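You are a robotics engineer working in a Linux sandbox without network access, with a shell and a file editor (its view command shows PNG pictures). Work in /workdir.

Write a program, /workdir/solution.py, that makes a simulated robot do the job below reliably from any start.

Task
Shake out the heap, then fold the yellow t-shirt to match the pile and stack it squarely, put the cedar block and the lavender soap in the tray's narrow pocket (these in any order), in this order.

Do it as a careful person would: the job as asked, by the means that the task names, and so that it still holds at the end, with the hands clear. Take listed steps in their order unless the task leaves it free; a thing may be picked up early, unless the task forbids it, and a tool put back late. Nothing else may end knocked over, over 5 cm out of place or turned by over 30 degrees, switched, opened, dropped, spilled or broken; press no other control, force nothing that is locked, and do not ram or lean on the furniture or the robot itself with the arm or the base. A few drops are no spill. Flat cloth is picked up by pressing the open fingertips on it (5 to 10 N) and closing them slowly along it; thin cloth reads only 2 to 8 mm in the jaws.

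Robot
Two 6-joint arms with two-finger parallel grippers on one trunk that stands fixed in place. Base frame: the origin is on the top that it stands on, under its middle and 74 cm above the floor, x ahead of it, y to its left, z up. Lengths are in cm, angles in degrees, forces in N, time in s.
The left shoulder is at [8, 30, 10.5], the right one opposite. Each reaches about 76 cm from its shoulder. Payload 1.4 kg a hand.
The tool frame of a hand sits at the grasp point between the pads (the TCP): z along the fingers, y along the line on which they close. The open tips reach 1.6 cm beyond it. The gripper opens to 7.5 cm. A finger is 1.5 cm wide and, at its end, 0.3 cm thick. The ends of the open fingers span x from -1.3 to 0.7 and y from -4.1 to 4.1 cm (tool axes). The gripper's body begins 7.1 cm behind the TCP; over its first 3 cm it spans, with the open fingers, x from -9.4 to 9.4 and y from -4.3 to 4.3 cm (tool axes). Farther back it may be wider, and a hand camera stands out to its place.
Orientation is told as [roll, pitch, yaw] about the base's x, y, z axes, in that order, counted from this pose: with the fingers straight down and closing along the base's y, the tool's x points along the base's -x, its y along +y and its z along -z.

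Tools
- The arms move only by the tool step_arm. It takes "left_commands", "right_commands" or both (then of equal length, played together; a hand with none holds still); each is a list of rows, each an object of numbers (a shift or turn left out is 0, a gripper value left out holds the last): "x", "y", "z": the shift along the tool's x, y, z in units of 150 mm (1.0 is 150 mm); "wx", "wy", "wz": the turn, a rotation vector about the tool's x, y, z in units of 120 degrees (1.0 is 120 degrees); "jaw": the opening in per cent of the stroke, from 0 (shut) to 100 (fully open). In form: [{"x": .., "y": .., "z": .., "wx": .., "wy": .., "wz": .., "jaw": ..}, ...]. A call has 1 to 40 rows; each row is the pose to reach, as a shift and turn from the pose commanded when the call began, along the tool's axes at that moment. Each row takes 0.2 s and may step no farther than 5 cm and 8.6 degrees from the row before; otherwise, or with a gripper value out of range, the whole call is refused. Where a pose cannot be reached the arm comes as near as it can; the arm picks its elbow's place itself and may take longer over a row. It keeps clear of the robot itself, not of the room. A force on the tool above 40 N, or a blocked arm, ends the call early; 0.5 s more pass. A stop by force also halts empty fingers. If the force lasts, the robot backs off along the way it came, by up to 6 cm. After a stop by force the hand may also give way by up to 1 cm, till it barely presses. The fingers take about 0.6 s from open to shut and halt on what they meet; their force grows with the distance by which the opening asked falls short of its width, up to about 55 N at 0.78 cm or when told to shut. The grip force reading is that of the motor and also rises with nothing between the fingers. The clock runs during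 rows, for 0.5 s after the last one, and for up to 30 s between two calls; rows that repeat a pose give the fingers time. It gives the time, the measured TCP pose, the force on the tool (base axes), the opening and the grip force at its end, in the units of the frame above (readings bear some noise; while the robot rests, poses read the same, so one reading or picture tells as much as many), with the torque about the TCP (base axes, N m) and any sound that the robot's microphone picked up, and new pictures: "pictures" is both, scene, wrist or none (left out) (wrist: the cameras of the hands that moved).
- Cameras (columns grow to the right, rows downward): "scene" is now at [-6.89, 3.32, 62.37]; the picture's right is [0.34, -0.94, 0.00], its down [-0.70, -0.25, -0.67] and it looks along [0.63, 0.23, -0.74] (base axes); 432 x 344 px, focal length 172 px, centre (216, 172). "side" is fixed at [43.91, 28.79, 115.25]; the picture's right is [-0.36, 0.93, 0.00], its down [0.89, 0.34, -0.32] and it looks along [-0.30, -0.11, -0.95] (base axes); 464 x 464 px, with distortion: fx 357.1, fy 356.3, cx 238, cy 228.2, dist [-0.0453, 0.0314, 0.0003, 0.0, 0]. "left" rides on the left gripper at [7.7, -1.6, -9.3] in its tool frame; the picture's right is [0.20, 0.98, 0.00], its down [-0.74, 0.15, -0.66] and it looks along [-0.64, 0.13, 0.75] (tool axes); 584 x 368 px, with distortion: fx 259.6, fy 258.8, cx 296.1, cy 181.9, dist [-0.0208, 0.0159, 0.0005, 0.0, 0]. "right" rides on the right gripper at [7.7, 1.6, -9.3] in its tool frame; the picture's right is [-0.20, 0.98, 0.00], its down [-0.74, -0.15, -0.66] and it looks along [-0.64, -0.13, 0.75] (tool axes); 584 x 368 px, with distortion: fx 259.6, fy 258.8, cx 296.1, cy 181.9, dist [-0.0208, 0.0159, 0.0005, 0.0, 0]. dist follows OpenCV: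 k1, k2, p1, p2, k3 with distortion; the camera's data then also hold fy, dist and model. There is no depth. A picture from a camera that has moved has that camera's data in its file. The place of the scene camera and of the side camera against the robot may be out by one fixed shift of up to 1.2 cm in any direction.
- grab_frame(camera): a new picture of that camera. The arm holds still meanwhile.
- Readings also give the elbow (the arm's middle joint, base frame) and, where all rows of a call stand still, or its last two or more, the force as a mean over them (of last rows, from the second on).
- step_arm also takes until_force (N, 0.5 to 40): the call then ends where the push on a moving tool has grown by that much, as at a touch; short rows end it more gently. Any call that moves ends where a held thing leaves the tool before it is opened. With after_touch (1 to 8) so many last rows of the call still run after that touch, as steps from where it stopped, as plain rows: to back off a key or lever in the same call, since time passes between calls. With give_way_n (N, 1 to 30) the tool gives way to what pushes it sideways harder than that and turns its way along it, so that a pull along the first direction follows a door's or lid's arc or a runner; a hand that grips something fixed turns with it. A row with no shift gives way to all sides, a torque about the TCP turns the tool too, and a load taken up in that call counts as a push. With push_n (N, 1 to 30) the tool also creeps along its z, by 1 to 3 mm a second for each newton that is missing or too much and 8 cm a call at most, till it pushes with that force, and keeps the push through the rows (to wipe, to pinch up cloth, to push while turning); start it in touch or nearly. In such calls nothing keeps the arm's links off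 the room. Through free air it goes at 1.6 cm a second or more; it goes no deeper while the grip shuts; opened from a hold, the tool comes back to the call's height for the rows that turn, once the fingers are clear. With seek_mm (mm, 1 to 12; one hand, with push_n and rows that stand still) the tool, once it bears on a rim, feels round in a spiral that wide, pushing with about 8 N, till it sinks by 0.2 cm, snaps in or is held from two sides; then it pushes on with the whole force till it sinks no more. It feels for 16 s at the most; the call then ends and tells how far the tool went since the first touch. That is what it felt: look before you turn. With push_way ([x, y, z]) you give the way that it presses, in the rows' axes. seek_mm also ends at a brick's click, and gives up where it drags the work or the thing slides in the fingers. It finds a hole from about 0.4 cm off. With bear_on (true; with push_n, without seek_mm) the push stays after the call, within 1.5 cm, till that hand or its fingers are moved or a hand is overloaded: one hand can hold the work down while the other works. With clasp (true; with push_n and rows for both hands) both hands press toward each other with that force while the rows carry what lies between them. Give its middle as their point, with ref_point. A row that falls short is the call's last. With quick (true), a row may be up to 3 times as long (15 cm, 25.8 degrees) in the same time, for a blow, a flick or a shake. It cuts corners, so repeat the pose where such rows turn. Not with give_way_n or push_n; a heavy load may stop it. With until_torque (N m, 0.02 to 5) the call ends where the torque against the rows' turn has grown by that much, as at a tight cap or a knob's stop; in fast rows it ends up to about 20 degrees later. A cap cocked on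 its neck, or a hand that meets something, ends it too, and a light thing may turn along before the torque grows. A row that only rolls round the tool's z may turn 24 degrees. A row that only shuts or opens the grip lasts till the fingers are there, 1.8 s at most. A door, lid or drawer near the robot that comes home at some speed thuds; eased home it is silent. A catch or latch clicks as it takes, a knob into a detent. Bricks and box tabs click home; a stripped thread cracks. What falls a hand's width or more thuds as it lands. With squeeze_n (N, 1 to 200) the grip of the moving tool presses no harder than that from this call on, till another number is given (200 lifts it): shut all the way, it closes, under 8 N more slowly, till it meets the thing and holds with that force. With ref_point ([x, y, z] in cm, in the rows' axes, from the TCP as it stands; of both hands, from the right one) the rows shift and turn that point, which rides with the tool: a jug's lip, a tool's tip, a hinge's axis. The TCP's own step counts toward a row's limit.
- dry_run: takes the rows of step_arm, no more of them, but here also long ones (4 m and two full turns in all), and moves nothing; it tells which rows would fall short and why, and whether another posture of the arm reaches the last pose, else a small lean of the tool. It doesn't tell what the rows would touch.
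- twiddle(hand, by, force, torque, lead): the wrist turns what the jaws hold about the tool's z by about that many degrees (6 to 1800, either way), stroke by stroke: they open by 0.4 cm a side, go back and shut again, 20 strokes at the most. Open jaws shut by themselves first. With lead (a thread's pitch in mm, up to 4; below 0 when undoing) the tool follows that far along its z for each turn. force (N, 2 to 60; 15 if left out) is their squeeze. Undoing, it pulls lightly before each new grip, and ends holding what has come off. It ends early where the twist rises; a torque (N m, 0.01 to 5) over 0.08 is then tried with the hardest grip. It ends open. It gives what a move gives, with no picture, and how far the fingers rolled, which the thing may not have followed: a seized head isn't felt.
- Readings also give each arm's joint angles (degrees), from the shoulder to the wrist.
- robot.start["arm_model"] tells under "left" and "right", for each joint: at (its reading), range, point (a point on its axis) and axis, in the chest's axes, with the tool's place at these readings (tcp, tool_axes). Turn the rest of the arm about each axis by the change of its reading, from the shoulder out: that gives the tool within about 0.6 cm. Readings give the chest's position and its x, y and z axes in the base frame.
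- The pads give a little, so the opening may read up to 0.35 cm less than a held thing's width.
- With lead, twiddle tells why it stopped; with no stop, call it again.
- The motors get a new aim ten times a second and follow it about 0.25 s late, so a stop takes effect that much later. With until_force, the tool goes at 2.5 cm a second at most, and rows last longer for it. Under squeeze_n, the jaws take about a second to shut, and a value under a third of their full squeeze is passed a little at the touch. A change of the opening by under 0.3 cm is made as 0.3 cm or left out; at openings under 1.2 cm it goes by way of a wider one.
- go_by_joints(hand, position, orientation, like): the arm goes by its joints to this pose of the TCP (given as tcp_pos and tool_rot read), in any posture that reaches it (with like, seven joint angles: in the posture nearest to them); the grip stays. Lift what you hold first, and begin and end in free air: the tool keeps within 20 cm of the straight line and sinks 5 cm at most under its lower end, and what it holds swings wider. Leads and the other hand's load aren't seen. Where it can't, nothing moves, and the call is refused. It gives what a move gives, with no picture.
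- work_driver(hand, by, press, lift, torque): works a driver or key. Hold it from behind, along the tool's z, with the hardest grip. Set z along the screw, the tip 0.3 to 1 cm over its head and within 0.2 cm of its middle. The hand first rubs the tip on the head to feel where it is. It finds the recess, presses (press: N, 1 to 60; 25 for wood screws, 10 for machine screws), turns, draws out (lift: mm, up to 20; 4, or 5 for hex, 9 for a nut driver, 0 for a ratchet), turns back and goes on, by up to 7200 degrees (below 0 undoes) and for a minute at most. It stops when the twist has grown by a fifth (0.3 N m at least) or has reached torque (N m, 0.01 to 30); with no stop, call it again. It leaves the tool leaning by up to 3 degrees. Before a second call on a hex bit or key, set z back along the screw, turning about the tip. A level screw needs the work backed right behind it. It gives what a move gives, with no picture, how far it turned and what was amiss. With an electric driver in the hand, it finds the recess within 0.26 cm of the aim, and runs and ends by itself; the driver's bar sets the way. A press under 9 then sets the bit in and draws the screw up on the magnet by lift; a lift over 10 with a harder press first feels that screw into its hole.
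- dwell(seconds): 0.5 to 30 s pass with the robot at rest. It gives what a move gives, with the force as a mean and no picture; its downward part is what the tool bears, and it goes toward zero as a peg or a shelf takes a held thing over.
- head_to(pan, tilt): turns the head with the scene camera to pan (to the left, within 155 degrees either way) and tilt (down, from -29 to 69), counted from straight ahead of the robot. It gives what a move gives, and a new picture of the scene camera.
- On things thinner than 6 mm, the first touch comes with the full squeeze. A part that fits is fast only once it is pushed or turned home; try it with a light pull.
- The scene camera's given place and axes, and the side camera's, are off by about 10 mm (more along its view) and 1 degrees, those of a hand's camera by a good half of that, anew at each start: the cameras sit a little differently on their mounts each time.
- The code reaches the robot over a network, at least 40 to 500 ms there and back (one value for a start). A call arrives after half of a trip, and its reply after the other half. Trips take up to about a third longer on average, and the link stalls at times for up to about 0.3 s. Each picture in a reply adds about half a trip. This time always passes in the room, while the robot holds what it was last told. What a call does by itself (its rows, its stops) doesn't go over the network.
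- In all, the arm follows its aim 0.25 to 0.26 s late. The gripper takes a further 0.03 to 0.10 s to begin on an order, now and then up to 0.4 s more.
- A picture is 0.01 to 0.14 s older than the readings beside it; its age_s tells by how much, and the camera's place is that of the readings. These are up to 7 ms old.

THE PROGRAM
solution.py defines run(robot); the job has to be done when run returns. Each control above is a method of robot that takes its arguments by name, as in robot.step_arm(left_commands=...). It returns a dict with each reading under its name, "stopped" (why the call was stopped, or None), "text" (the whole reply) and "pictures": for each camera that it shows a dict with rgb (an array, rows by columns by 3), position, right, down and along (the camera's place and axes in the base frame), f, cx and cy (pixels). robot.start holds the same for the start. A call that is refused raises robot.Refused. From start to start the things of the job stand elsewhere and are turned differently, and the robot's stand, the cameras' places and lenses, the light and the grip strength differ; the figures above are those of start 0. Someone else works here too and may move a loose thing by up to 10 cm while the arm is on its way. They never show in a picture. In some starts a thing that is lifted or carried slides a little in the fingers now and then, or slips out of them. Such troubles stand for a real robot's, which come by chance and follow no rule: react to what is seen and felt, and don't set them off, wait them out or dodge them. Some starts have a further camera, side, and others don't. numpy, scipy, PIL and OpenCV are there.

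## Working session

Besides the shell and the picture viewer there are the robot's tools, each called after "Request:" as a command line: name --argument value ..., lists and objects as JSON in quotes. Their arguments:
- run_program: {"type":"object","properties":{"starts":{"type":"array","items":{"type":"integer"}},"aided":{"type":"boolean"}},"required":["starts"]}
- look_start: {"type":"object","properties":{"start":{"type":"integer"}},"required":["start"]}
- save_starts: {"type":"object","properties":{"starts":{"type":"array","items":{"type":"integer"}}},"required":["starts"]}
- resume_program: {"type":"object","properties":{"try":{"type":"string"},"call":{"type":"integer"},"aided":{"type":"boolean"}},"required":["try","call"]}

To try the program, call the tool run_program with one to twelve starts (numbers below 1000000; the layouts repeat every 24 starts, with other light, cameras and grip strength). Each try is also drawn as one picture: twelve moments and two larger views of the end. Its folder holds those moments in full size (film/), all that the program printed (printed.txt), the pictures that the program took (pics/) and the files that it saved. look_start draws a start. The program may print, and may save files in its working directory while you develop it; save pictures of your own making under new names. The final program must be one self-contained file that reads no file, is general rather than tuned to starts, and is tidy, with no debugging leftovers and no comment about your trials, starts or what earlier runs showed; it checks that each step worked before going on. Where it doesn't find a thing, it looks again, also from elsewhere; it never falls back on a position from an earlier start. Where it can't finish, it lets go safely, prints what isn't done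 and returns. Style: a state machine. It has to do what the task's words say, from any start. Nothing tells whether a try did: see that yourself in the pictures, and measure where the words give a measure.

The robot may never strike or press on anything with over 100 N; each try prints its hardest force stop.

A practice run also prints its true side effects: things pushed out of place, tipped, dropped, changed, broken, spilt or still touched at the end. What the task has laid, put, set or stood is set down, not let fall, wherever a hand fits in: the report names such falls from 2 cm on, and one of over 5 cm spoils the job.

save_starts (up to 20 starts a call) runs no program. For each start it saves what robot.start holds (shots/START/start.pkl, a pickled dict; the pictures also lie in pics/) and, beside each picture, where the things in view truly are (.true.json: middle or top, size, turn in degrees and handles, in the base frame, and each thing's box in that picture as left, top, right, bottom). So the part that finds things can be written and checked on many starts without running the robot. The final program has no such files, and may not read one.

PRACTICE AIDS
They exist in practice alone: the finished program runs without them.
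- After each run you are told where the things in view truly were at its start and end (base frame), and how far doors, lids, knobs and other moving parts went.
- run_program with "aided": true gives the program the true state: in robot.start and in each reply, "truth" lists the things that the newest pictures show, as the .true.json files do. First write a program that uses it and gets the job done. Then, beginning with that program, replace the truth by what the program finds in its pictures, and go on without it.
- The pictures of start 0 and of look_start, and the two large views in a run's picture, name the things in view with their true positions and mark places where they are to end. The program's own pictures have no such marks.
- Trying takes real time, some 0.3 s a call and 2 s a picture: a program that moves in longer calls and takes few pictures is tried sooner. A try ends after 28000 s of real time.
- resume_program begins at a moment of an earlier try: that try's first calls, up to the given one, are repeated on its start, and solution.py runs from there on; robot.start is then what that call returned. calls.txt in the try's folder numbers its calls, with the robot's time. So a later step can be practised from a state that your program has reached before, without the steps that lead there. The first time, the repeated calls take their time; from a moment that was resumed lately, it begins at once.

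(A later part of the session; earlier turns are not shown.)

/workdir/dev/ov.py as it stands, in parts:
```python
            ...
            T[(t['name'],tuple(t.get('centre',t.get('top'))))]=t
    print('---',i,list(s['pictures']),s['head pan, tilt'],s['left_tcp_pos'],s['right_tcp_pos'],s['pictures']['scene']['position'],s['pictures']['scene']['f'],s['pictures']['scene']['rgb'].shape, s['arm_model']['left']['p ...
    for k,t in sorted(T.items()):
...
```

View /workdir/out/sides.png

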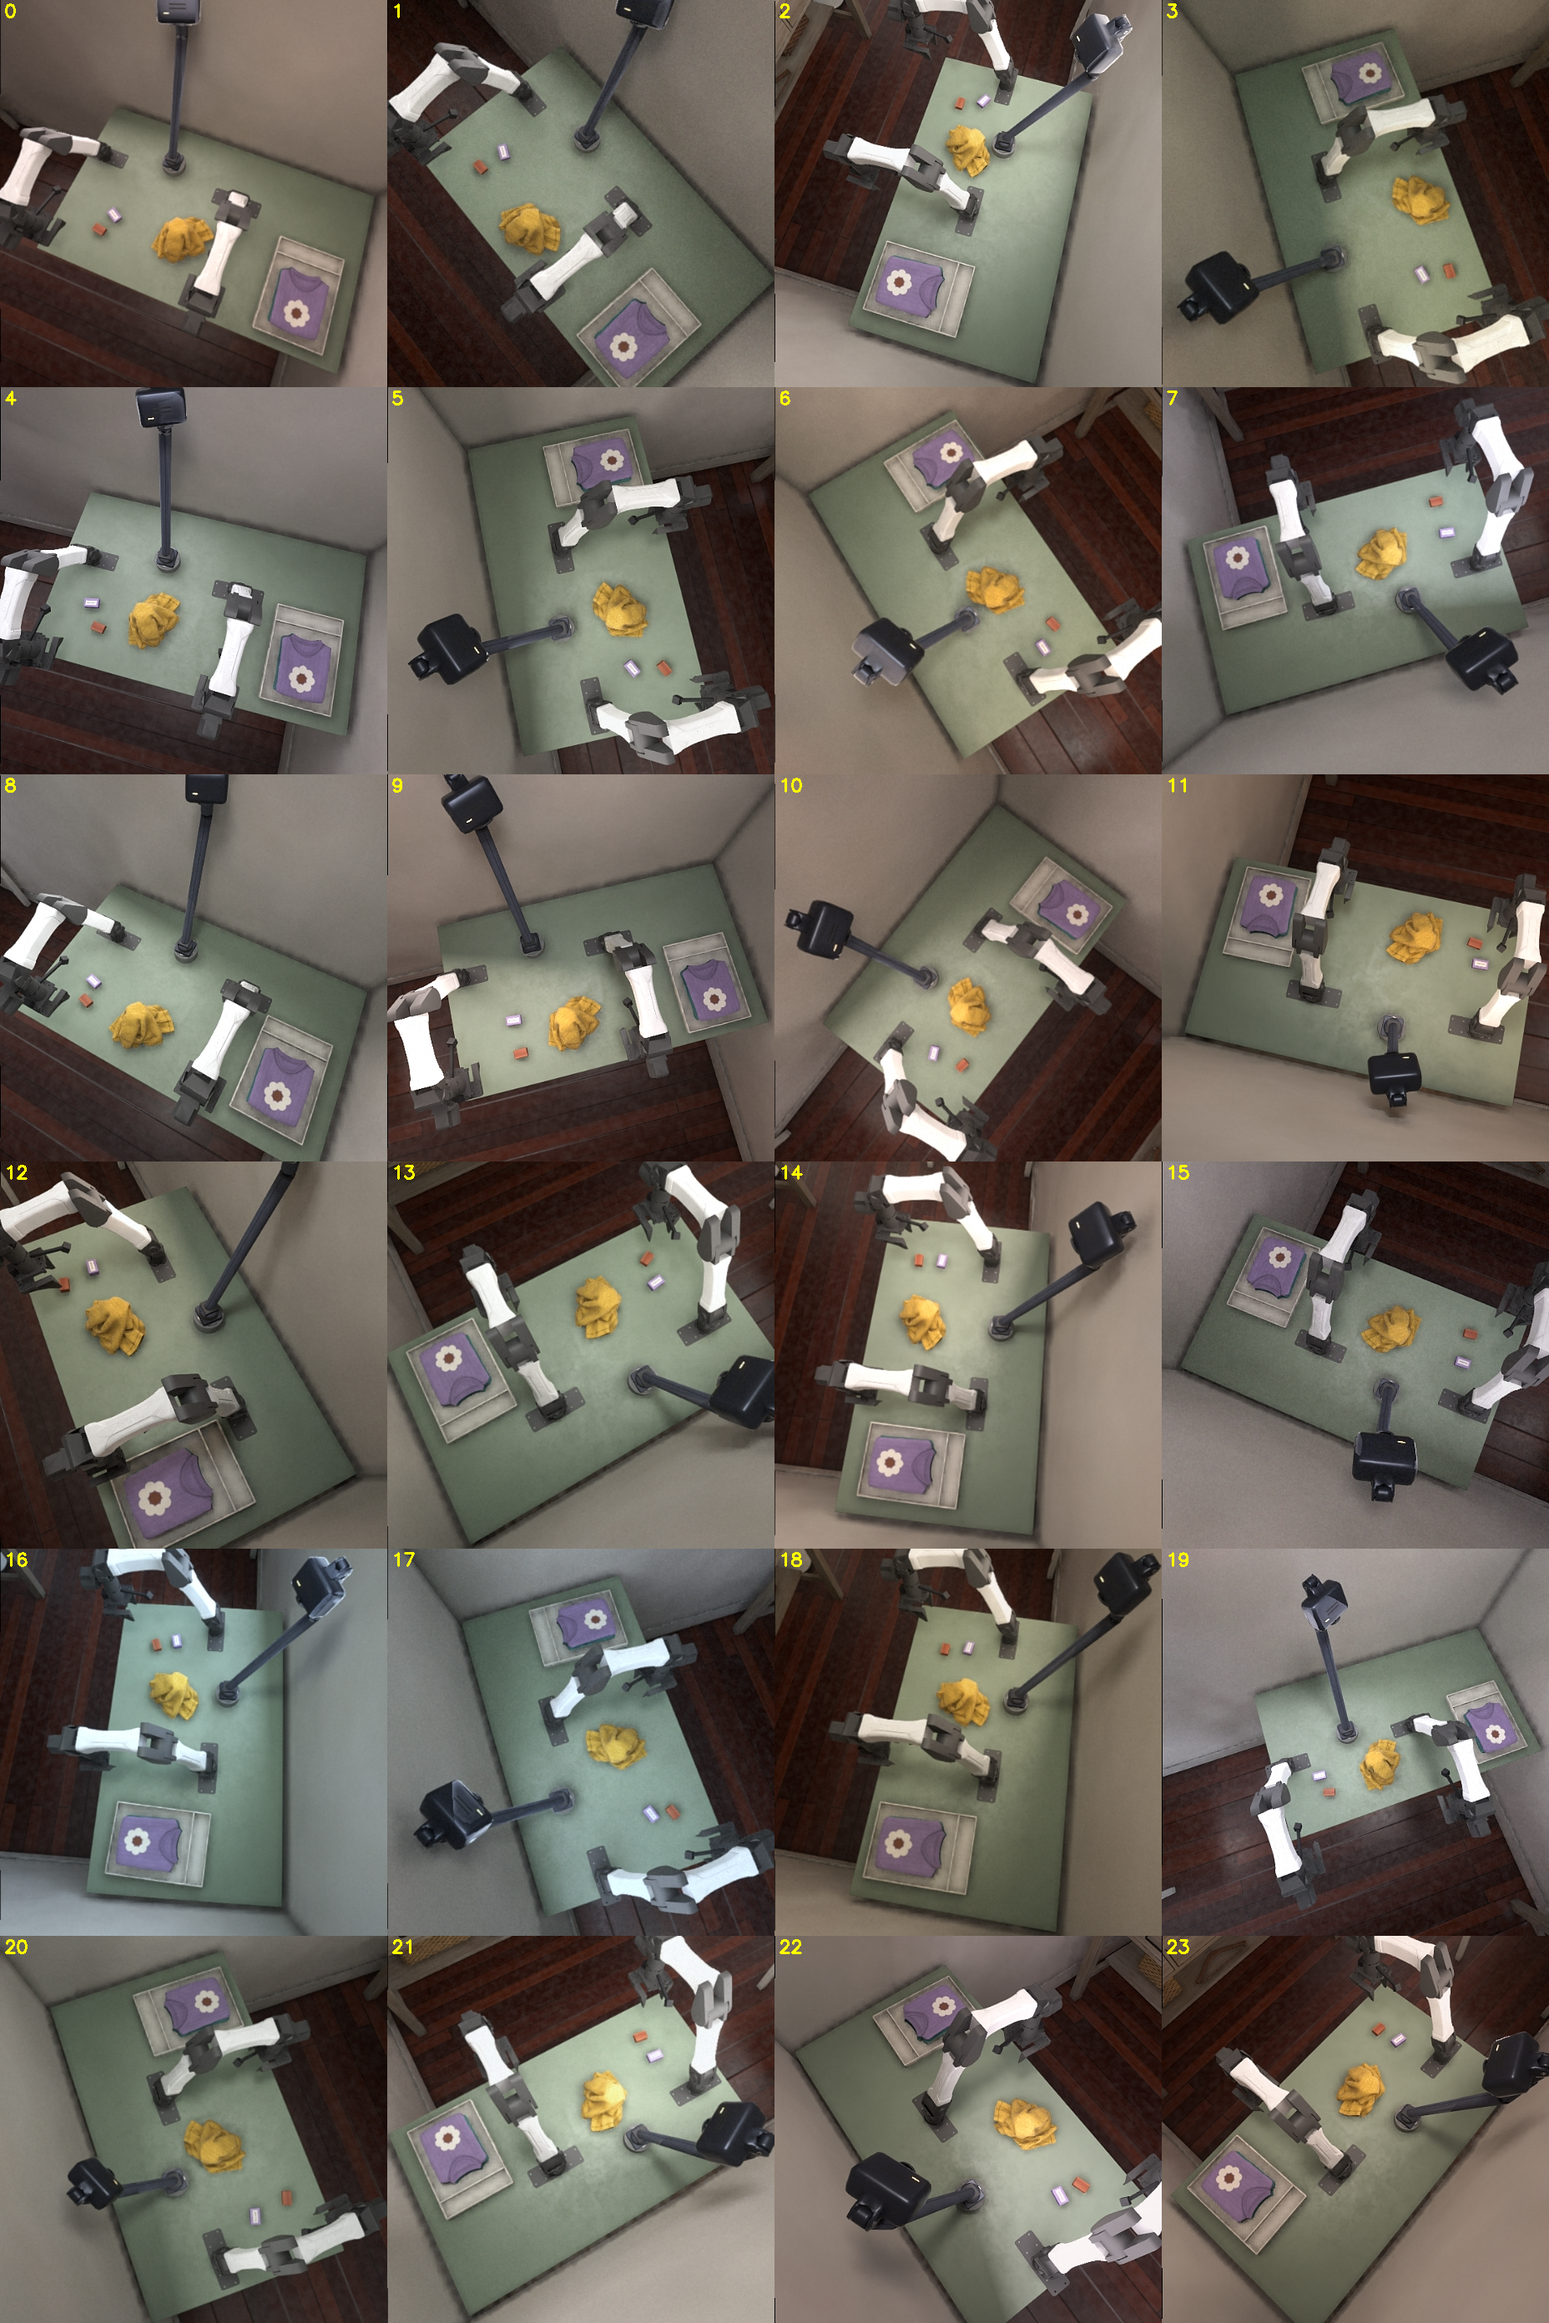

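View /workdir/out/scenes_a.png

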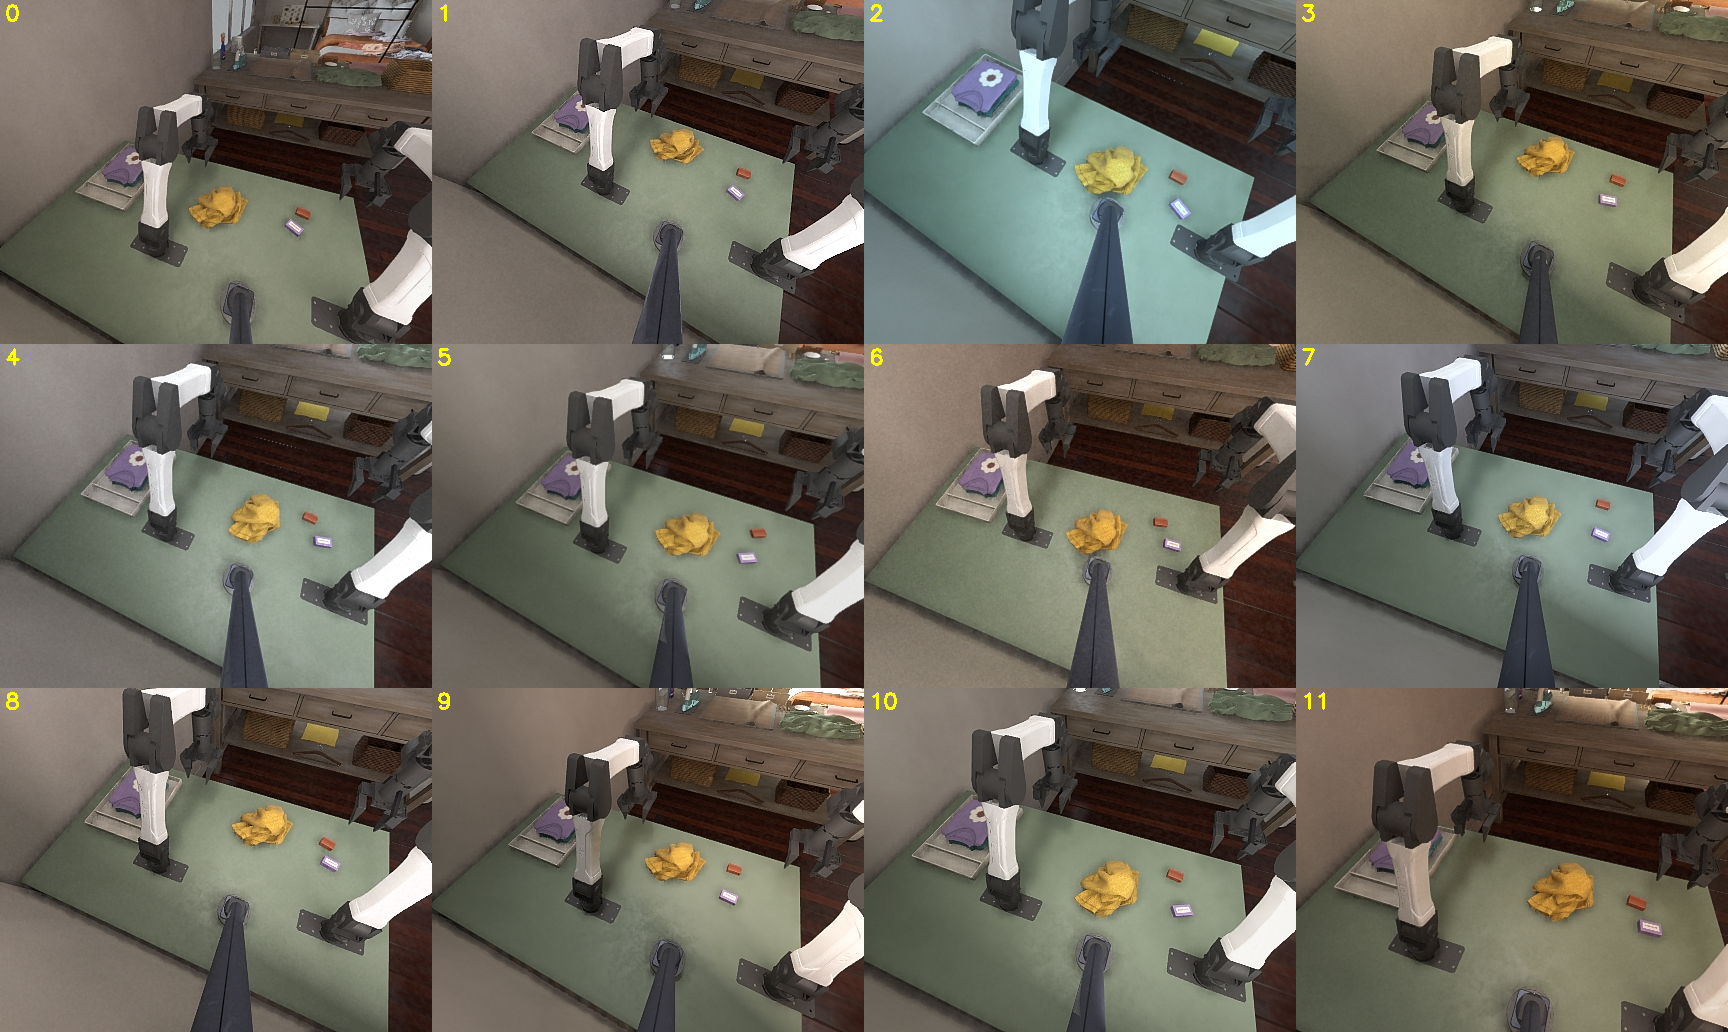

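```bash
cd /workdir; cat > dev/cam.py <<'E'
import numpy as np, cv2, json, pickle
def project(c,P):
    P=np.asarray(P,float)-np.asarray(c['position'])
    x=P@np.asarray(c['right']);y=P@np.asarray(c['down']);z=P@np.asarray(c['along'])
    z=np.where(z<1e-3,np.nan,z)
    x=x/z;y=y/z
    if 'dist' in c:
        k1,k2,p1,p2,k3=c['dist'];r2=x*x+y*y;g=1+k1*r2+k2*r2*r2+k3*r2**3
        x,y=x*g+2*p1*x*y+p2*(r2+2*x*x),y*g+p1*(r2+2*y*y)+2*p2*x*y
    return np.stack([c['f']*x+c['cx'],c.get('fy',c['f'])*y+c['cy']],-1)
def ortho(c,xr=(-45,60),yr=(-50,95),s=6,z=0,gridl=True):
    xs=np.arange(xr[1],xr[0],-1/s);ys=np.arange(yr[1],yr[0],-1/s)
    X,Y=np.meshgrid(xs,ys,indexing='ij')
    uv=np.nan_to_num(project(c,np.stack([X,Y,X*0+z],-1)),nan=-10).astype(np.float32)
    im=cv2.remap(np.ascontiguousarray(c['rgb'][:,:,::-1]),uv[...,0],uv[...,1],cv2.INTER_CUBIC)
    if gridl:
        for x in range(-100,100,10):
            for y in range(-100,100,10):
                p=(int((yr[1]-y)*s),int((xr[1]-x)*s)); cv2.drawMarker(im,p,(255,255,0),0,5)
        for x in range(-100,100,10): cv2.putText(im,str(x),(0,int((xr[1]-x)*s)),0,.4,(255,255,0))
        for y in range(-100,100,10): cv2.putText(im,str(y),(int((yr[1]-y)*s),10),0,.4,(255,255,0))
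    return im
def load(p):
    p=p.rsplit('.',1)[0] if p.endswith(('.png','.json')) else p
    c=json.load(open(p+'.json'));c['rgb']=cv2.imread(p+'.png')[:,:,::-1].copy();return c
def grid(L,n):
    L=list(L)
    h=max(a.shape[0] for a in L);w=max(a.shape[1] for a in L)
    L=[cv2.copyMakeBorder(a,0,h-a.shape[0],0,w-a.shape[1],0) for a in L]
    while len(L)%n: L.append(L[0]*0)
    return np.vstack([np.hstack(L[i:i+n]) for i in range(0,len(L),n)])
E
cd dev; python3 -c "
from cam import *
L=[]
for i in (0,2,12,4):
    s=pickle.load(open(f'../shots/{i}/start.pkl','rb'))
    L.append(ortho(s['pictures']['side'],s=5))
cv2.imwrite('../out/a.png',grid(L,2))
"
```

```text
(no output)
```

View /workdir/out/a.png

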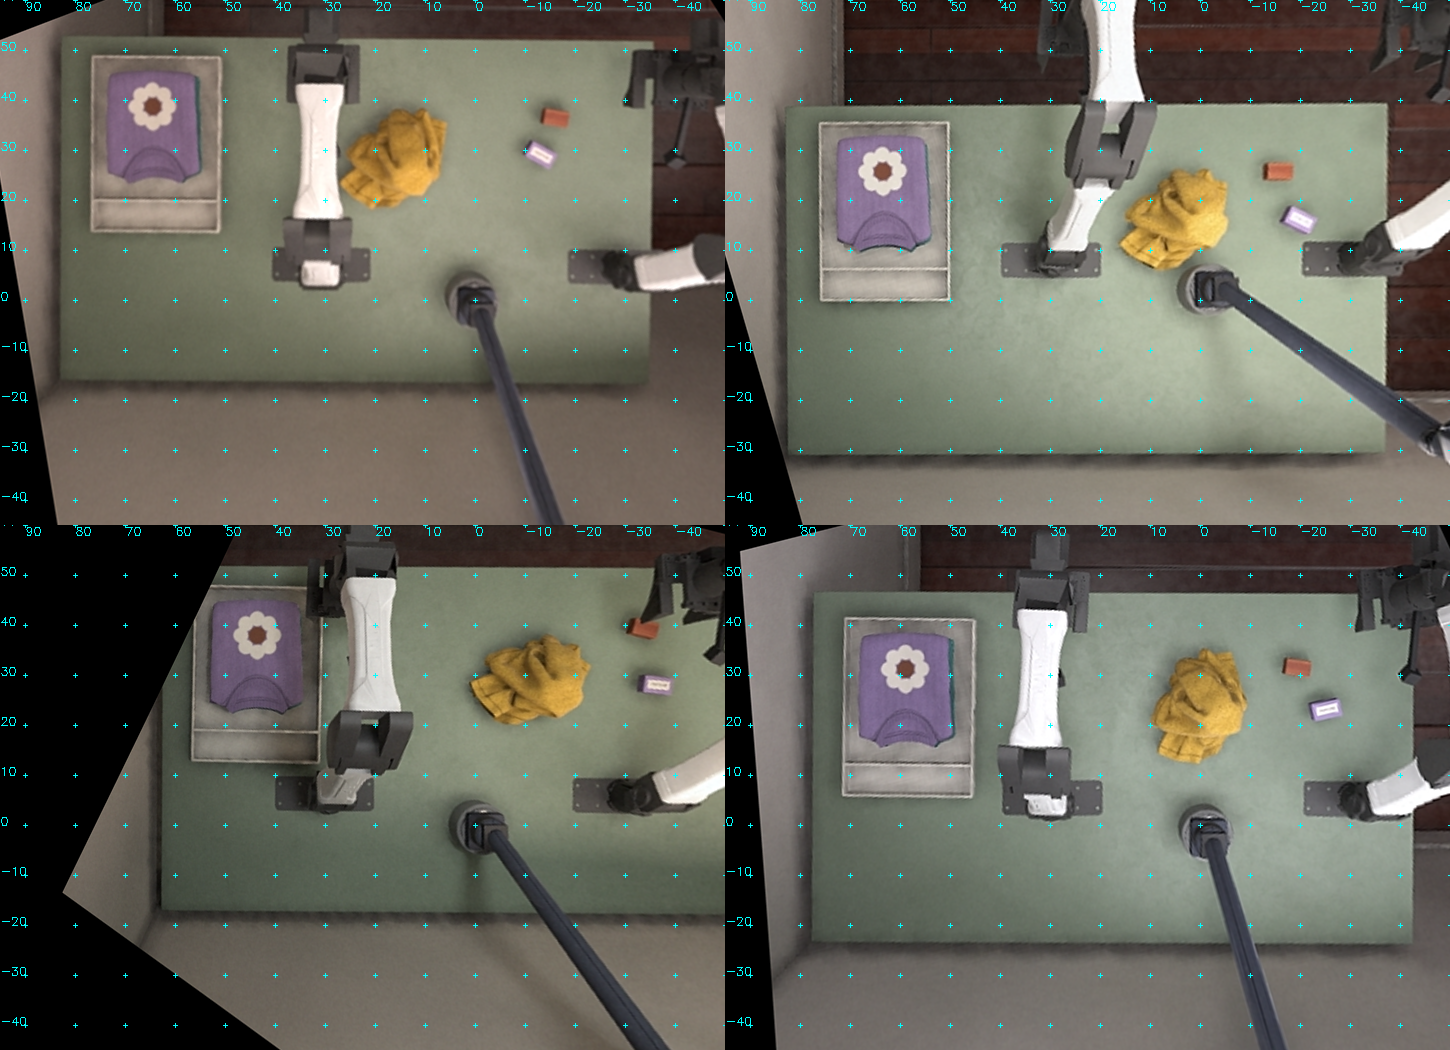

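Request:
look_start --start 2

```text
time_s: 0.0
left_tcp_pos: [39.6, 29.54, 11.32]
left_tool_rot: [-0.3, 1.2, 0.2]
left_contact_force: [-0.5, 0.1, 0.1]
left_moment: [0.03, 0.03, 0.0]
left_opening: 7.5
left_finger_force: 0.0
left_joint angles: [0.5, 25.4, 0.0, 76.4, 79.5, 89.7, 0.7]
left_elbow: [19.29, 29.89, 34.42]
right_tcp_pos: [39.58, -29.48, 12.01]
right_tool_rot: [0.6, 2.0, -0.2]
right_contact_force: [-0.3, -0.6, 0.5]
right_moment: [-0.03, 0.02, 0.01]
right_opening: 7.5
right_finger_force: 0.2
right_joint angles: [0.5, 26.2, 0.0, 73.8, 82.0, 89.3, 0.7]
right_elbow: [19.7, -29.9, 34.2]
chest position: [-0.01, -0.0, 10.48]
chest axes: [[1.0, 0.0, 0.0], [0.0, 1.0, 0.0], [0.0, 0.0, 1.0]]
head pan, tilt: [31.4, 68.8]
pictures: runs/003_start2/pics/000_scene.png, runs/003_start2/pics/000_right.png, runs/003_start2/pics/000_left.png, runs/003_start2/pics/000_side.png
```

```bash
cd /workdir
cat > solution.py <<'E'
import numpy as np, time, os, sys
from scipy.spatial.transform import Rotation as Rot
R0=np.diag([-1.,1,-1])
def rpy(r,p,y): return Rot.from_euler('xyz',[r,p,y],degrees=True).as_matrix()@R0
def run(robot):
    print(os.getcwd(), os.listdir('.'))
    s=robot.start
    print(s.get('truth'))
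    t=time.time()
    def T(n,r):
        nonlocal t
        print('==',n,'real',round(time.time()-t,2)); print(r['text']); print([k for k in r]); t=time.time()
    r=robot.dry_run(left_commands=[dict(z=-3.0)]); T('dry',r)
    r=robot.go_by_joints(hand='left',position=[28,15,17],orientation=[0,0,0]); T('go',r)
    r=robot.step_arm(left_commands=[dict(z=i/15) for i in range(1,11)],pictures='wrist'); T('down',r)
    r=robot.step_arm(left_commands=[dict(jaw=0)]); T('shut',r)
    r=robot.step_arm(left_commands=[dict(z=-i/15) for i in range(1,11)],pictures='both'); T('up',r)
    r=robot.go_by_joints(hand='left',position=[36,5,55],orientation=[0,-80,-40]); T('go',r)
    r=robot.head_to(pan=0,tilt=40); T('head',r)
    r=robot.dwell(seconds=2); T('dwell',r)
    r=robot.grab_frame(camera='side'); T('side',r); print(r.get('truth'))
E
```

```text
(no output)
```

Request:
run_program --starts '[0]' --aided true

```text
start 0: the program crashed; ended at 13 s after 6 calls; force stops 0; side effects: tee is still touched; picture: runs/004_start0/film.png
truly, at the start (base frame, cm): yellow t-shirt middle [27.8, 14.9, 3.2], its own corners (two of the hem, then the upper outer ends) [[35.7, 15.4, 0.1], [28.5, 14.5, 0.1], [22.8, 24.7, 0.1], [33.3, 7.2, 0.1]], the middle of its top edge [19.4, 17.1, 0.5], 20% lying open; cedar block middle [36.3, -16.6, 1.0], turned 81.0 degrees; tray's narrow pocket top [16.3, 63.0, 0.4], turned 90.0 degrees; lavender soap middle [28.9, -13.7, 1.0], turned 62.0 degrees; folded t-shirt middle [33.9, 63.2, 3.6], turned 91.0 degrees; folded t-shirt middle [33.1, 63.1, 1.5], turned 89.0 degrees; drawer tray middle [30.5, 63.0, 1.3], turned 90.0 degrees
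truly, at the end (base frame, cm): yellow t-shirt middle [27.8, 15.0, 6.9], its own corners (two of the hem, then the upper outer ends) [[35.3, 17.7, 2.2], [30.1, 16.6, 5.6], [22.8, 24.7, 0.1], [33.6, 7.5, 0.1]], the middle of its top edge [19.3, 17.1, 0.5], 20% lying open; cedar block middle [36.3, -16.6, 1.0], turned 81.0 degrees; tray's narrow pocket top [16.3, 63.0, 0.4], turned 90.0 degrees; lavender soap middle [28.9, -13.7, 1.0], turned 62.0 degrees
a turn about the tool's z of: [160.0, -90.0]
chest position: [-0.02, 0.01, 10.5]
chest axes: [[1.0, 0.0, 0.0], [0.0, 1.0, 0.0], [0.0, 0.0, 1.0]]
head pan, tilt: [20.0, 48.0]
['stopped', 'text', 'time_s', 'left_tcp_pos', 'left_tool_rot', 'left_contact_force', 'left_mean force', 'left_moment', 'left_opening', 'left_finger_force', 'left_joint angles', 'left_elbow', 'right_tcp_pos', 'right_tool_rot', 'right_contact_force', 'right_mean force', 'right_moment', 'right_opening', 'right_finger_force', 'right_joint angles', 'right_elbow', "left joints allow a turn about the tool's z of", 'chest position', 'chest axes', 'head pan, tilt', 'truth', 'pictures']
== up real 18.56
time_s: 12.6
left_tcp_pos: [27.92, 15.04, 16.72]
left_tool_rot: [-0.2, 0.3, -0.1]
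left_contact_force: [-2.7, 2.0, -3.4]
left_moment: [-0.03, -0.02, -0.01]
left_opening: 0.76
left_finger_force: 10.5
left_joint angles: [29.5, 7.5, 0.0, 87.0, 85.6, 89.7, 29.3]
left_elbow: [10.69, 27.29, 36.7]
right_tcp_pos: [39.69, -29.54, 11.99]
right_tool_rot: [0.4, 1.8, 0.0]
right_contact_force: [-0.3, 1.4, 0.9]
right_moment: [-0.04, 0.02, -0.03]
right_opening: 7.5
right_finger_force: 0.1
right_joint angles: [0.5, 26.3, 0.0, 73.6, 81.9, 89.6, 0.5]
right_elbow: [19.7, -29.9, 34.21]
left joints allow a turn about the tool's z of: [160.0, -90.0]
chest position: [-0.02, 0.01, 10.5]
chest axes: [[1.0, 0.0, 0.0], [0.0, 1.0, 0.0], [0.0, 0.0, 1.0]]
head pan, tilt: [20.0, 48.0]
['stopped', 'text', 'time_s', 'left_tcp_pos', 'left_tool_rot', 'left_contact_force', 'left_moment', 'left_opening', 'left_finger_force', 'left_joint angles', 'left_elbow', 'right_tcp_pos', 'right_tool_rot', 'right_contact_force', 'right_moment', 'right_opening', 'right_finger_force', 'right_joint angles', 'right_elbow', "left joints allow a turn about the tool's z of", 'chest position', 'chest axes', 'head pan, tilt', 'truth', 'pictures']
Traceback (most recent call last):
  File "solution.py", line 18, in run
    r=robot.go_by_joints(hand='left',position=[36,5,55],orientation=[0,-80,-40]); T('go',r)
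Refused: it found no way there; nothing moved
```

```bash
cd /workdir; ls -R runs/004_start0 | head -40; cat runs/004_start0/calls.txt; grep -v -e '^right' -e '^chest' -e '^head' -e '^\[.stopped' runs/004_start0/printed.txt | cut -c1-400 | head -90
```

```text
runs/004_start0:
calls.txt
film
film.png
pics
printed.txt
solution.py

runs/004_start0/film:
00_0s.png
01_0s.png
02_10s.png
03_10s.png
04_10s.png
05_10s.png
06_13s.png
07_13s.png
08_13s.png
09_13s.png
10_13s.png
11_13s.png

runs/004_start0/pics:
000_left.json
000_left.png
000_right.json
000_right.png
000_scene.json
000_scene.png
000_side.json
000_side.png
003_left.json
003_left.png
006_left.json
006_left.png
006_scene.json
006_scene.png
1 0.1 s dry_run
2 1.4 s go_by_joints
3 4.1 s step_arm
4 9.9 s step_arm
5 12.6 s step_arm
/workdir/runs/004_start0 ['.link', 'solution.py', 'printed.txt', 'pics']
[{'name': 'yellow t-shirt', 'centre': [27.8, 14.9, 3.2], 'corners': [[37.9, 9.8, 0.4], [23.0, 26.6, 0.8], [17.9, 19.2, 0.2], [35.0, 5.0, 0.4]], 'top_z': 11.1, 'own_corners': [[35.7, 15.4, 0.1], [28.5, 14.5, 0.1], [22.8, 24.7, 0.1], [33.3, 7.2, 0.1]], 'lies_open': 0.2, 'neck': [19.4, 17.1, 0.5]}, {'name': 'cedar block', 'centre': [36.3, -16.6, 1.0], 'size': [5.0, 3.2, 2.0], 'yaw': 81.0, 'tilt': 0, 
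== dry real 0.44
left hand would fall short: row 1 (row 1: joint 4 at its end (1 is at the shoulder); short by 40.8 cm and 0.0 degrees; no clear posture reaches the last pose from here)
== go real 1.5
time_s: 1.4
left_tcp_pos: [28.23, 14.83, 17.01]
left_tool_rot: [-0.5, 0.0, -0.1]
left_contact_force: [2.7, -0.9, 2.2]
left_moment: [-0.01, 0.03, -0.04]
left_opening: 7.5
left_finger_force: 0.0
left_joint angles: [29.4, 8.1, 0.0, 85.6, 86.1, 89.5, 29.3]
left_elbow: [11.01, 27.2, 36.61]
== down real 11.22
time_s: 4.1
left_tcp_pos: [28.06, 14.8, 7.47]
left_tool_rot: [-0.7, -0.3, -0.1]
left_contact_force: [0.0, -0.6, 2.0]
left_moment: [-0.01, 0.04, 0.02]
left_opening: 7.5
left_finger_force: 0.0
left_joint angles: [29.6, 7.8, 0.0, 107.7, 63.9, 89.5, 29.5]
left_elbow: [10.8, 27.19, 36.71]
left joints allow a turn about the tool's z of: [160.0, -90.0]
== shut real 43.28
time_s: 9.9
left_tcp_pos: [27.95, 14.91, 7.24]
left_tool_rot: [-0.4, -0.1, -0.1]
left_contact_force: [0.5, 0.6, 1.0]
left_mean force: [0.58, -0.25, 0.96]
left_moment: [0.0, 0.01, -0.02]
left_opening: 0.76
left_finger_force: 11.0
left_joint angles: [29.6, 7.8, 0.0, 108.3, 63.6, 89.7, 29.5]
left_elbow: [10.89, 27.21, 36.71]
left joints allow a turn about the tool's z of: [160.0, -90.0]
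== up real 18.56
time_s: 12.6
left_tcp_pos: [27.92, 15.04, 16.72]
left_tool_rot: [-0.2, 0.3, -0.1]
left_contact_force: [-2.7, 2.0, -3.4]
left_moment: [-0.03, -0.02, -0.01]
left_opening: 0.76
left_finger_force: 10.5
left_joint angles: [29.5, 7.5, 0.0, 87.0, 85.6, 89.7, 29.3]
left_elbow: [10.69, 27.29, 36.7]
left joints allow a turn about the tool's z of: [160.0, -90.0]
Traceback (most recent call last):
  File "solution.py", line 18, in run
    r=robot.go_by_joints(hand='left',position=[36,5,55],orientation=[0,-80,-40]); T('go',r)
Refused: it found no way there; nothing moved
```

View /workdir/runs/004_start0/film.png

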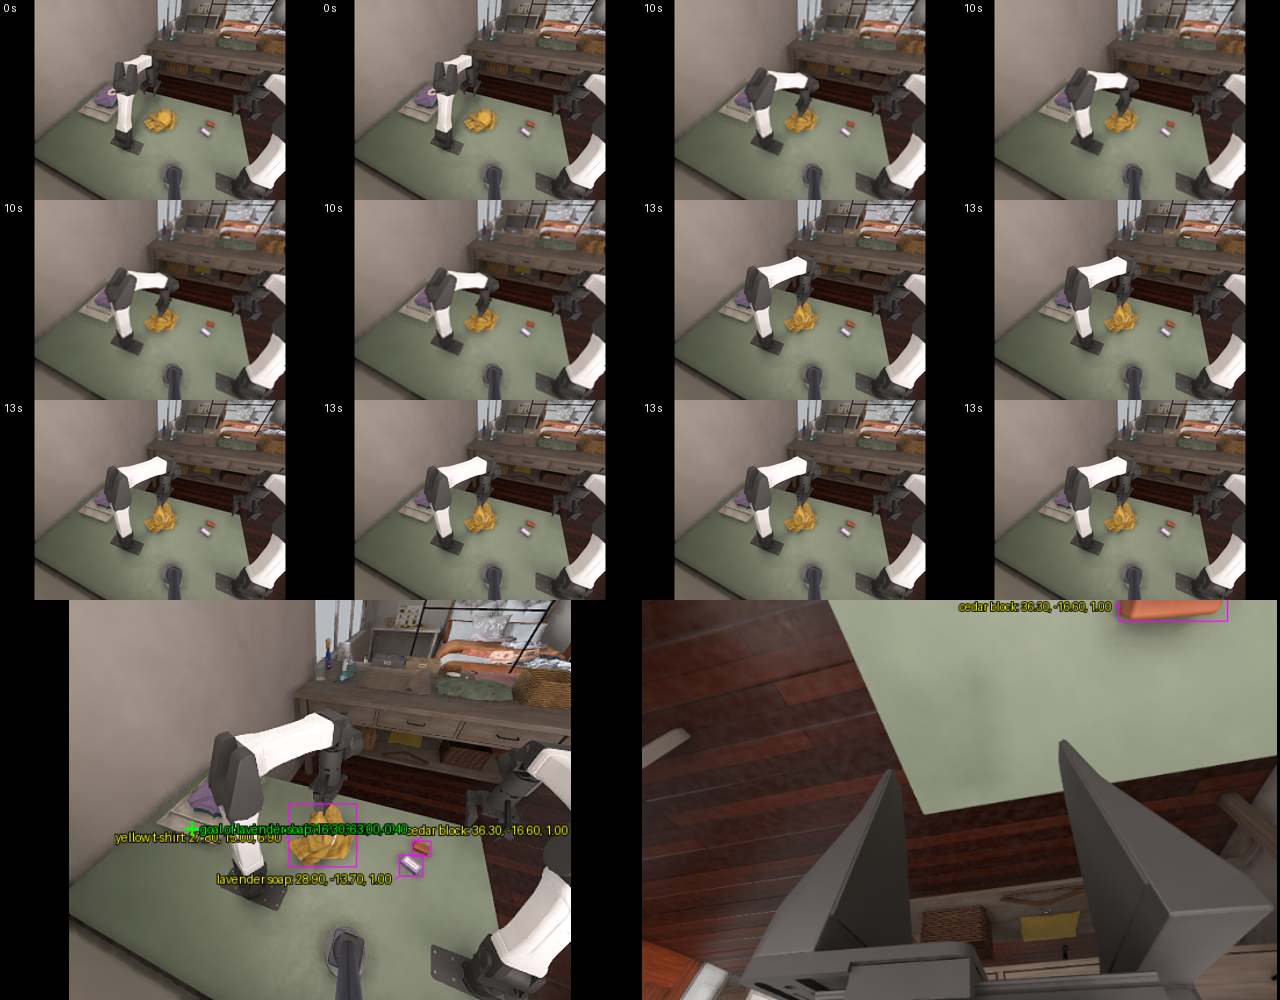

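```bash
cd /workdir/dev; python3 -c "
from cam import *
p='../runs/004_start0/pics/'
a=cv2.imread(p+'003_left.png');b=cv2.imread(p+'006_left.png');c=cv2.imread(p+'006_scene.png')
d=cv2.imread('../shots/12/pics/000_side.png')[130:260,70:200]
cv2.imwrite('../out/a.png',grid([a,b,cv2.resize(c[140:240,170:290],None,fx=4,fy=4,interpolation=cv2.INTER_CUBIC),cv2.resize(d,None,fx=3,fy=3,interpolation=cv2.INTER_CUBIC)],2))
"
cat > kin.py <<'E'
import numpy as np, pickle
from scipy.spatial.transform import Rotation as Rot
R0=np.diag([-1.,1,-1])
def rpy(r,p,y): return Rot.from_euler('xyz',[r,p,y],degrees=True).as_matrix()@R0
def torpy(R): return Rot.from_matrix(R@R0).as_euler('xyz',degrees=True)
IDX=[0,1,3,4,5,6]
class Arm:
    def __init__(s,m,chest=(0,0,10.5)):
        s.q0=np.array(m['at'])[IDX];s.rng=np.array(m['range'])[IDX]
        s.pt=np.array(m['point'])[IDX]+chest;a=np.array(m['axis'])[IDX];s.ax=a/np.linalg.norm(a,axis=1)[:,None]
        s.tcp=np.array(m['tcp'])+chest;u,_,v=np.linalg.svd(np.array(m['tool_axes']).T);s.R=u@v
    def fk(s,q):
        R=np.eye(3);t=np.zeros(3);P=[];A=[]
        for i in range(6):
            P.append(R@s.pt[i]+t);A.append(R@s.ax[i])
            Ri=Rot.from_rotvec(s.ax[i]*np.radians(q[i]-s.q0[i])).as_matrix()
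            t=t+R@(s.pt[i]-Ri@s.pt[i]);R=R@Ri
        return R@s.tcp+t,R@s.R,np.array(P),np.array(A)
    def ik(s,p,R,q=None,n=60,m=1.0):
        q=s.q0.copy() if q is None else np.array(q,float)
        for _ in range(n):
            t,Rc,P,A=s.fk(q)
            e=np.r_[p-t,20*Rot.from_matrix(R@Rc.T).as_rotvec()]
            if np.linalg.norm(e)<.02: break
            J=np.vstack([np.cross(A,t-P).T,20*A.T])
            d=J.T@np.linalg.solve(J@J.T+2*np.eye(6),e)
            d*=min(1,.4/np.abs(d).max())
            q=np.clip(q+np.degrees(d),s.rng[:,0]+m,s.rng[:,1]-m)
        return q,np.linalg.norm(e)
s0=pickle.load(open('/workdir/shots/0/start.pkl','rb'))
ARM={h:Arm(s0['arm_model'][h]) for h in('left','right')}
if __name__=='__main__':
    a=ARM['left']
    print(a.fk([29.5,7.5,87.0,85.6,89.7,29.3])[0])
    # reach map in the arm's plane: radial distance r from (6,30), z, pitch
    for pitch in (0,-20,-45,-70,-90,-110):
        print('pitch',pitch)
        for z in (0,10,20,30,40,50,60,70):
            print('%3d'%z,''.join('#' if a.ik(np.array([6+r,30,z]),rpy(0,pitch,0))[1]<.1 else '.' for r in range(0,80,4)))
E
python3 kin.py
```

```text
[27.92620677 15.02289003 16.72847605]
pitch 0
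  0 ############........
 10 .##########.........
 20 ....................
 30 ....................
 40 ....................
 50 ....................
 60 ....................
 70 ....................
pitch -20
  0 .##############.....
 10 .#############......
 20 ...#########........
 30 ....................
 40 ....................
 50 ....................
 60 ....................
 70 ....................
pitch -45
  0 ....#############...
 10 ..##############....
 20 ..#############.....
 30 ...##########.......
 40 ....................
 50 ....................
 60 ....................
 70 ....................
pitch -70
  0 ........###########.
 10 .....##############.
 20 ...###############..
 30 .###############....
 40 ..############......
 50 ....................
 60 ....................
 70 ....................
pitch -90
  0 ..............######
 10 .........###########
 20 ......#############.
 30 ...###############..
 40 #################...
 50 .#############......
 60 ....................
 70 ....................
pitch -110
  0 .................##.
 10 ................####
 20 ............########
 30 ......#############.
 40 ..################..
 50 ################....
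 60 .############.......
 70 ....................
```

View /workdir/out/a.png

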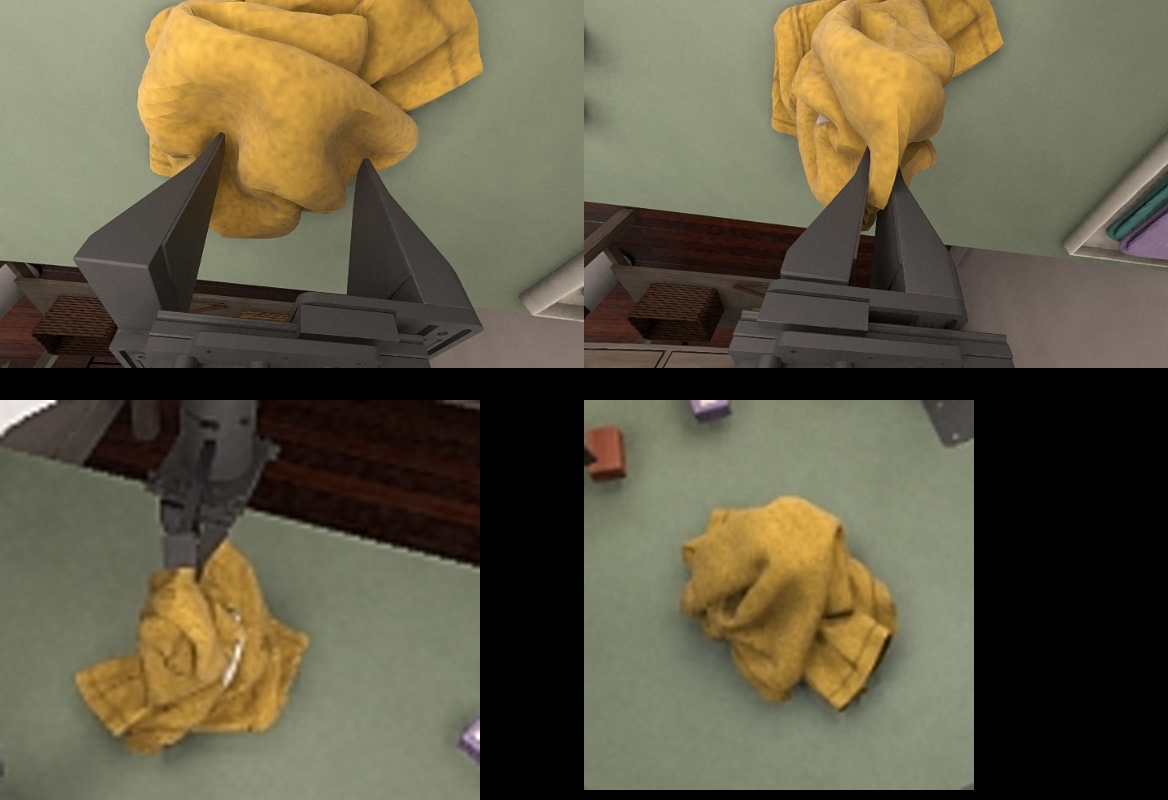

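```bash
cd /workdir/dev; cat > lib.py <<'E'
import numpy as np, time, os, json, pickle
from scipy.spatial.transform import Rotation as Rot
from kin import rpy, torpy, Arm
np.set_printoptions(precision=1,suppress=True,linewidth=200)
HANDS=('left','right')
SH={'left':np.array([6.,30]),'right':np.array([6.,-30])}
def A(*a): return np.array(a,float)
def radial(h,p): d=np.asarray(p)[:2]-SH[h]; return np.degrees(np.arctan2(d[1],d[0]))
class Bot:
    def __init__(s,robot,cmd=None):
        s.r=robot; s.last=robot.start; s.t0=time.time(); s.n=0
        s.cmd={h:s.pose(h) for h in HANDS}
        if cmd: s.cmd={h:(np.array(cmd[h][0]),np.array(cmd[h][1])) for h in HANDS}
        s.truth={}; s.take(robot.start); s.log=[]
    def pose(s,h): return np.array(s.last[h+'_tcp_pos']),rpy(*s.last[h+'_tool_rot'])
    def take(s,r):
        for t in r.get('truth') or []: s.truth.setdefault(t['name'],t); s.truth[t['name']]=t if t['name']!='folded t-shirt' or t['centre'][2]>2.5 else s.truth[t['name']]
    def call(s,name,note='',**k):
        r=getattr(s.r,name)(**k); s.n+=1
        if 'left_tcp_pos' in r: s.last=r
        s.take(r); L=s.last
        print(f"[{s.n}] {name} {note} t={L['time_s']} real={time.time()-s.t0:.0f}", 'STOP:'+str(r['stopped']) if r.get('stopped') else '')
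        for h in HANDS:
            if k.get(h+'_commands') or k.get('hand')==h:
                print('     ',h[0],L[h+'_tcp_pos'],L[h+'_tool_rot'],'F',L[h+'_contact_force'],'o',L[h+'_opening'],L[h+'_finger_force'],'cmd',s.cmd[h][0])
        known=('time_s','left','right','chest','head')
        for l in r['text'].split('\n'):
            if l and (not l.startswith(known) or ' hand ' in l): print('      >',l[:300])
        if r.get('pictures') and r.get('truth'):
            for t in r['truth']:
                if t['name']=='yellow t-shirt': print('      shirt',t.get('own_corners'),'neck',t.get('neck'),'open',t.get('lies_open'),'top',t.get('top_z'))
        s.log.append({h:[s.cmd[h][0].tolist(),s.cmd[h][1].tolist()] for h in HANDS}); json.dump(s.log,open('cmd.json','w'))
        return r
    def joints(s,h,p,R,**k):
        s.cmd[h]=(np.array(p,float),R)
        return s.call('go_by_joints',hand=h,position=[float(x) for x in p],orientation=[float(x) for x in torpy(R)],**k)
    def path(s,h,way,step=4.9,turn=8.4):
        """way: list of (p,R[,n]) -> list of poses"""
        p0,R0=s.cmd[h]; out=[]
        for w in way:
            p=p0 if w[0] is None else np.array(w[0],float); R=R0 if w[1] is None else w[1]
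            v=Rot.from_matrix(R0.T@R).as_rotvec()
            n=max(1,int(np.ceil(max(np.linalg.norm(p-p0)/step,np.degrees(np.linalg.norm(v))/turn))),w[2] if len(w)>2 else 1)
            out+=[(p0+(p-p0)*i/n,R0@Rot.from_rotvec(v*i/n).as_matrix()) for i in range(1,n+1)]
            p0,R0=p,R
        return out
    def play(s,paths,jaw={},note='',pictures=None,**k):
        n=max(len(v) for v in paths.values())
        paths={h:v+[v[-1]]*(n-len(v)) for h,v in paths.items()}
        for a in range(0,n,40):
            args=dict(k)
            for h,v in paths.items():
                p0,R0=s.cmd[h]; rows=[]
                for i,(p,R) in enumerate(v[a:a+40]):
                    d=R0.T@(p-p0)/15; w=np.degrees(Rot.from_matrix(R0.T@R).as_rotvec())/120
                    row=dict(zip(('x','y','z','wx','wy','wz'),map(float,np.r_[d,w])))
                    if h in jaw:
                        j=jaw[h][min(a+i,len(jaw[h])-1)] if np.ndim(jaw[h]) else jaw[h]
                        if j is not None: row['jaw']=float(j)
                    rows.append(row)
                args[h+'_commands']=rows; s.cmd[h]=v[a:a+40][-1]
            if pictures and a+40>=n: args['pictures']=pictures
            r=s.call('step_arm',note,**args)
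            if r.get('stopped'):
                for h in paths: s.cmd[h]=s.pose(h)
                break
        return r
    def move(s,h,*way,step=4.9,turn=8.4,jaw=None,**k):
        return s.play({h:s.path(h,way,step,turn)},{h:jaw} if jaw is not None else {},**k)
    def move2(s,wl,wr,step=4.9,turn=8.4,jaw=None,**k):
        pl=[];pr=[];keep=dict(s.cmd)
        for a,b in zip(wl,wr):
            n=max(len(s.path('left',[a],step,turn)),len(s.path('right',[b],step,turn)))
            pl+=s.path('left',[(a[0],a[1],n)],step,turn);pr+=s.path('right',[(b[0],b[1],n)],step,turn)
            s.cmd={'left':pl[-1],'right':pr[-1]}
        s.cmd=keep
        return s.play({'left':pl,'right':pr},{h:jaw for h in HANDS} if jaw is not None else {},**k)
    def grab(s,c): return s.call('grab_frame',c,camera=c)['pictures'][c]
    def head(s,p,t): return s.call('head_to',pan=p,tilt=t)['pictures']['scene']
    @property
    def shirt(s): return s.truth['yellow t-shirt']
E
cd ..; cat > solution.py <<'E'
import sys; sys.path.insert(0,'/workdir/dev')
from lib import *
def run(robot):
    b=Bot(robot); c=np.array(b.shirt['centre'])
    yaw=radial('left',c)
    b.joints('right',[30,-40,22],rpy(0,-30,0))
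    b.joints('left',[c[0],c[1],15],rpy(0,0,yaw))
    b.move('left',([c[0],c[1],6],None))
    b.move('left',(None,None,4),jaw=0)
    P=A(38,2,58)
    b.move('left',([c[0]+3,c[1],28],rpy(0,-45,yaw)),(P,rpy(0,-105,radial('left',P))))
    b.head(0,35)
    b.grab('side')
    R=b.cmd['left'][1]
    b.play({'left':[(P+A(0,0,d),R) for d in (-10,-10,0,0,-10,-10,0,0,-10,-10,0,0,0,0,0)]},quick=True,pictures='scene')
    b.joints('right',[25,-32,32],rpy(0,-120,65))
    b.grab('right')
E
```

```text
(no output)
```

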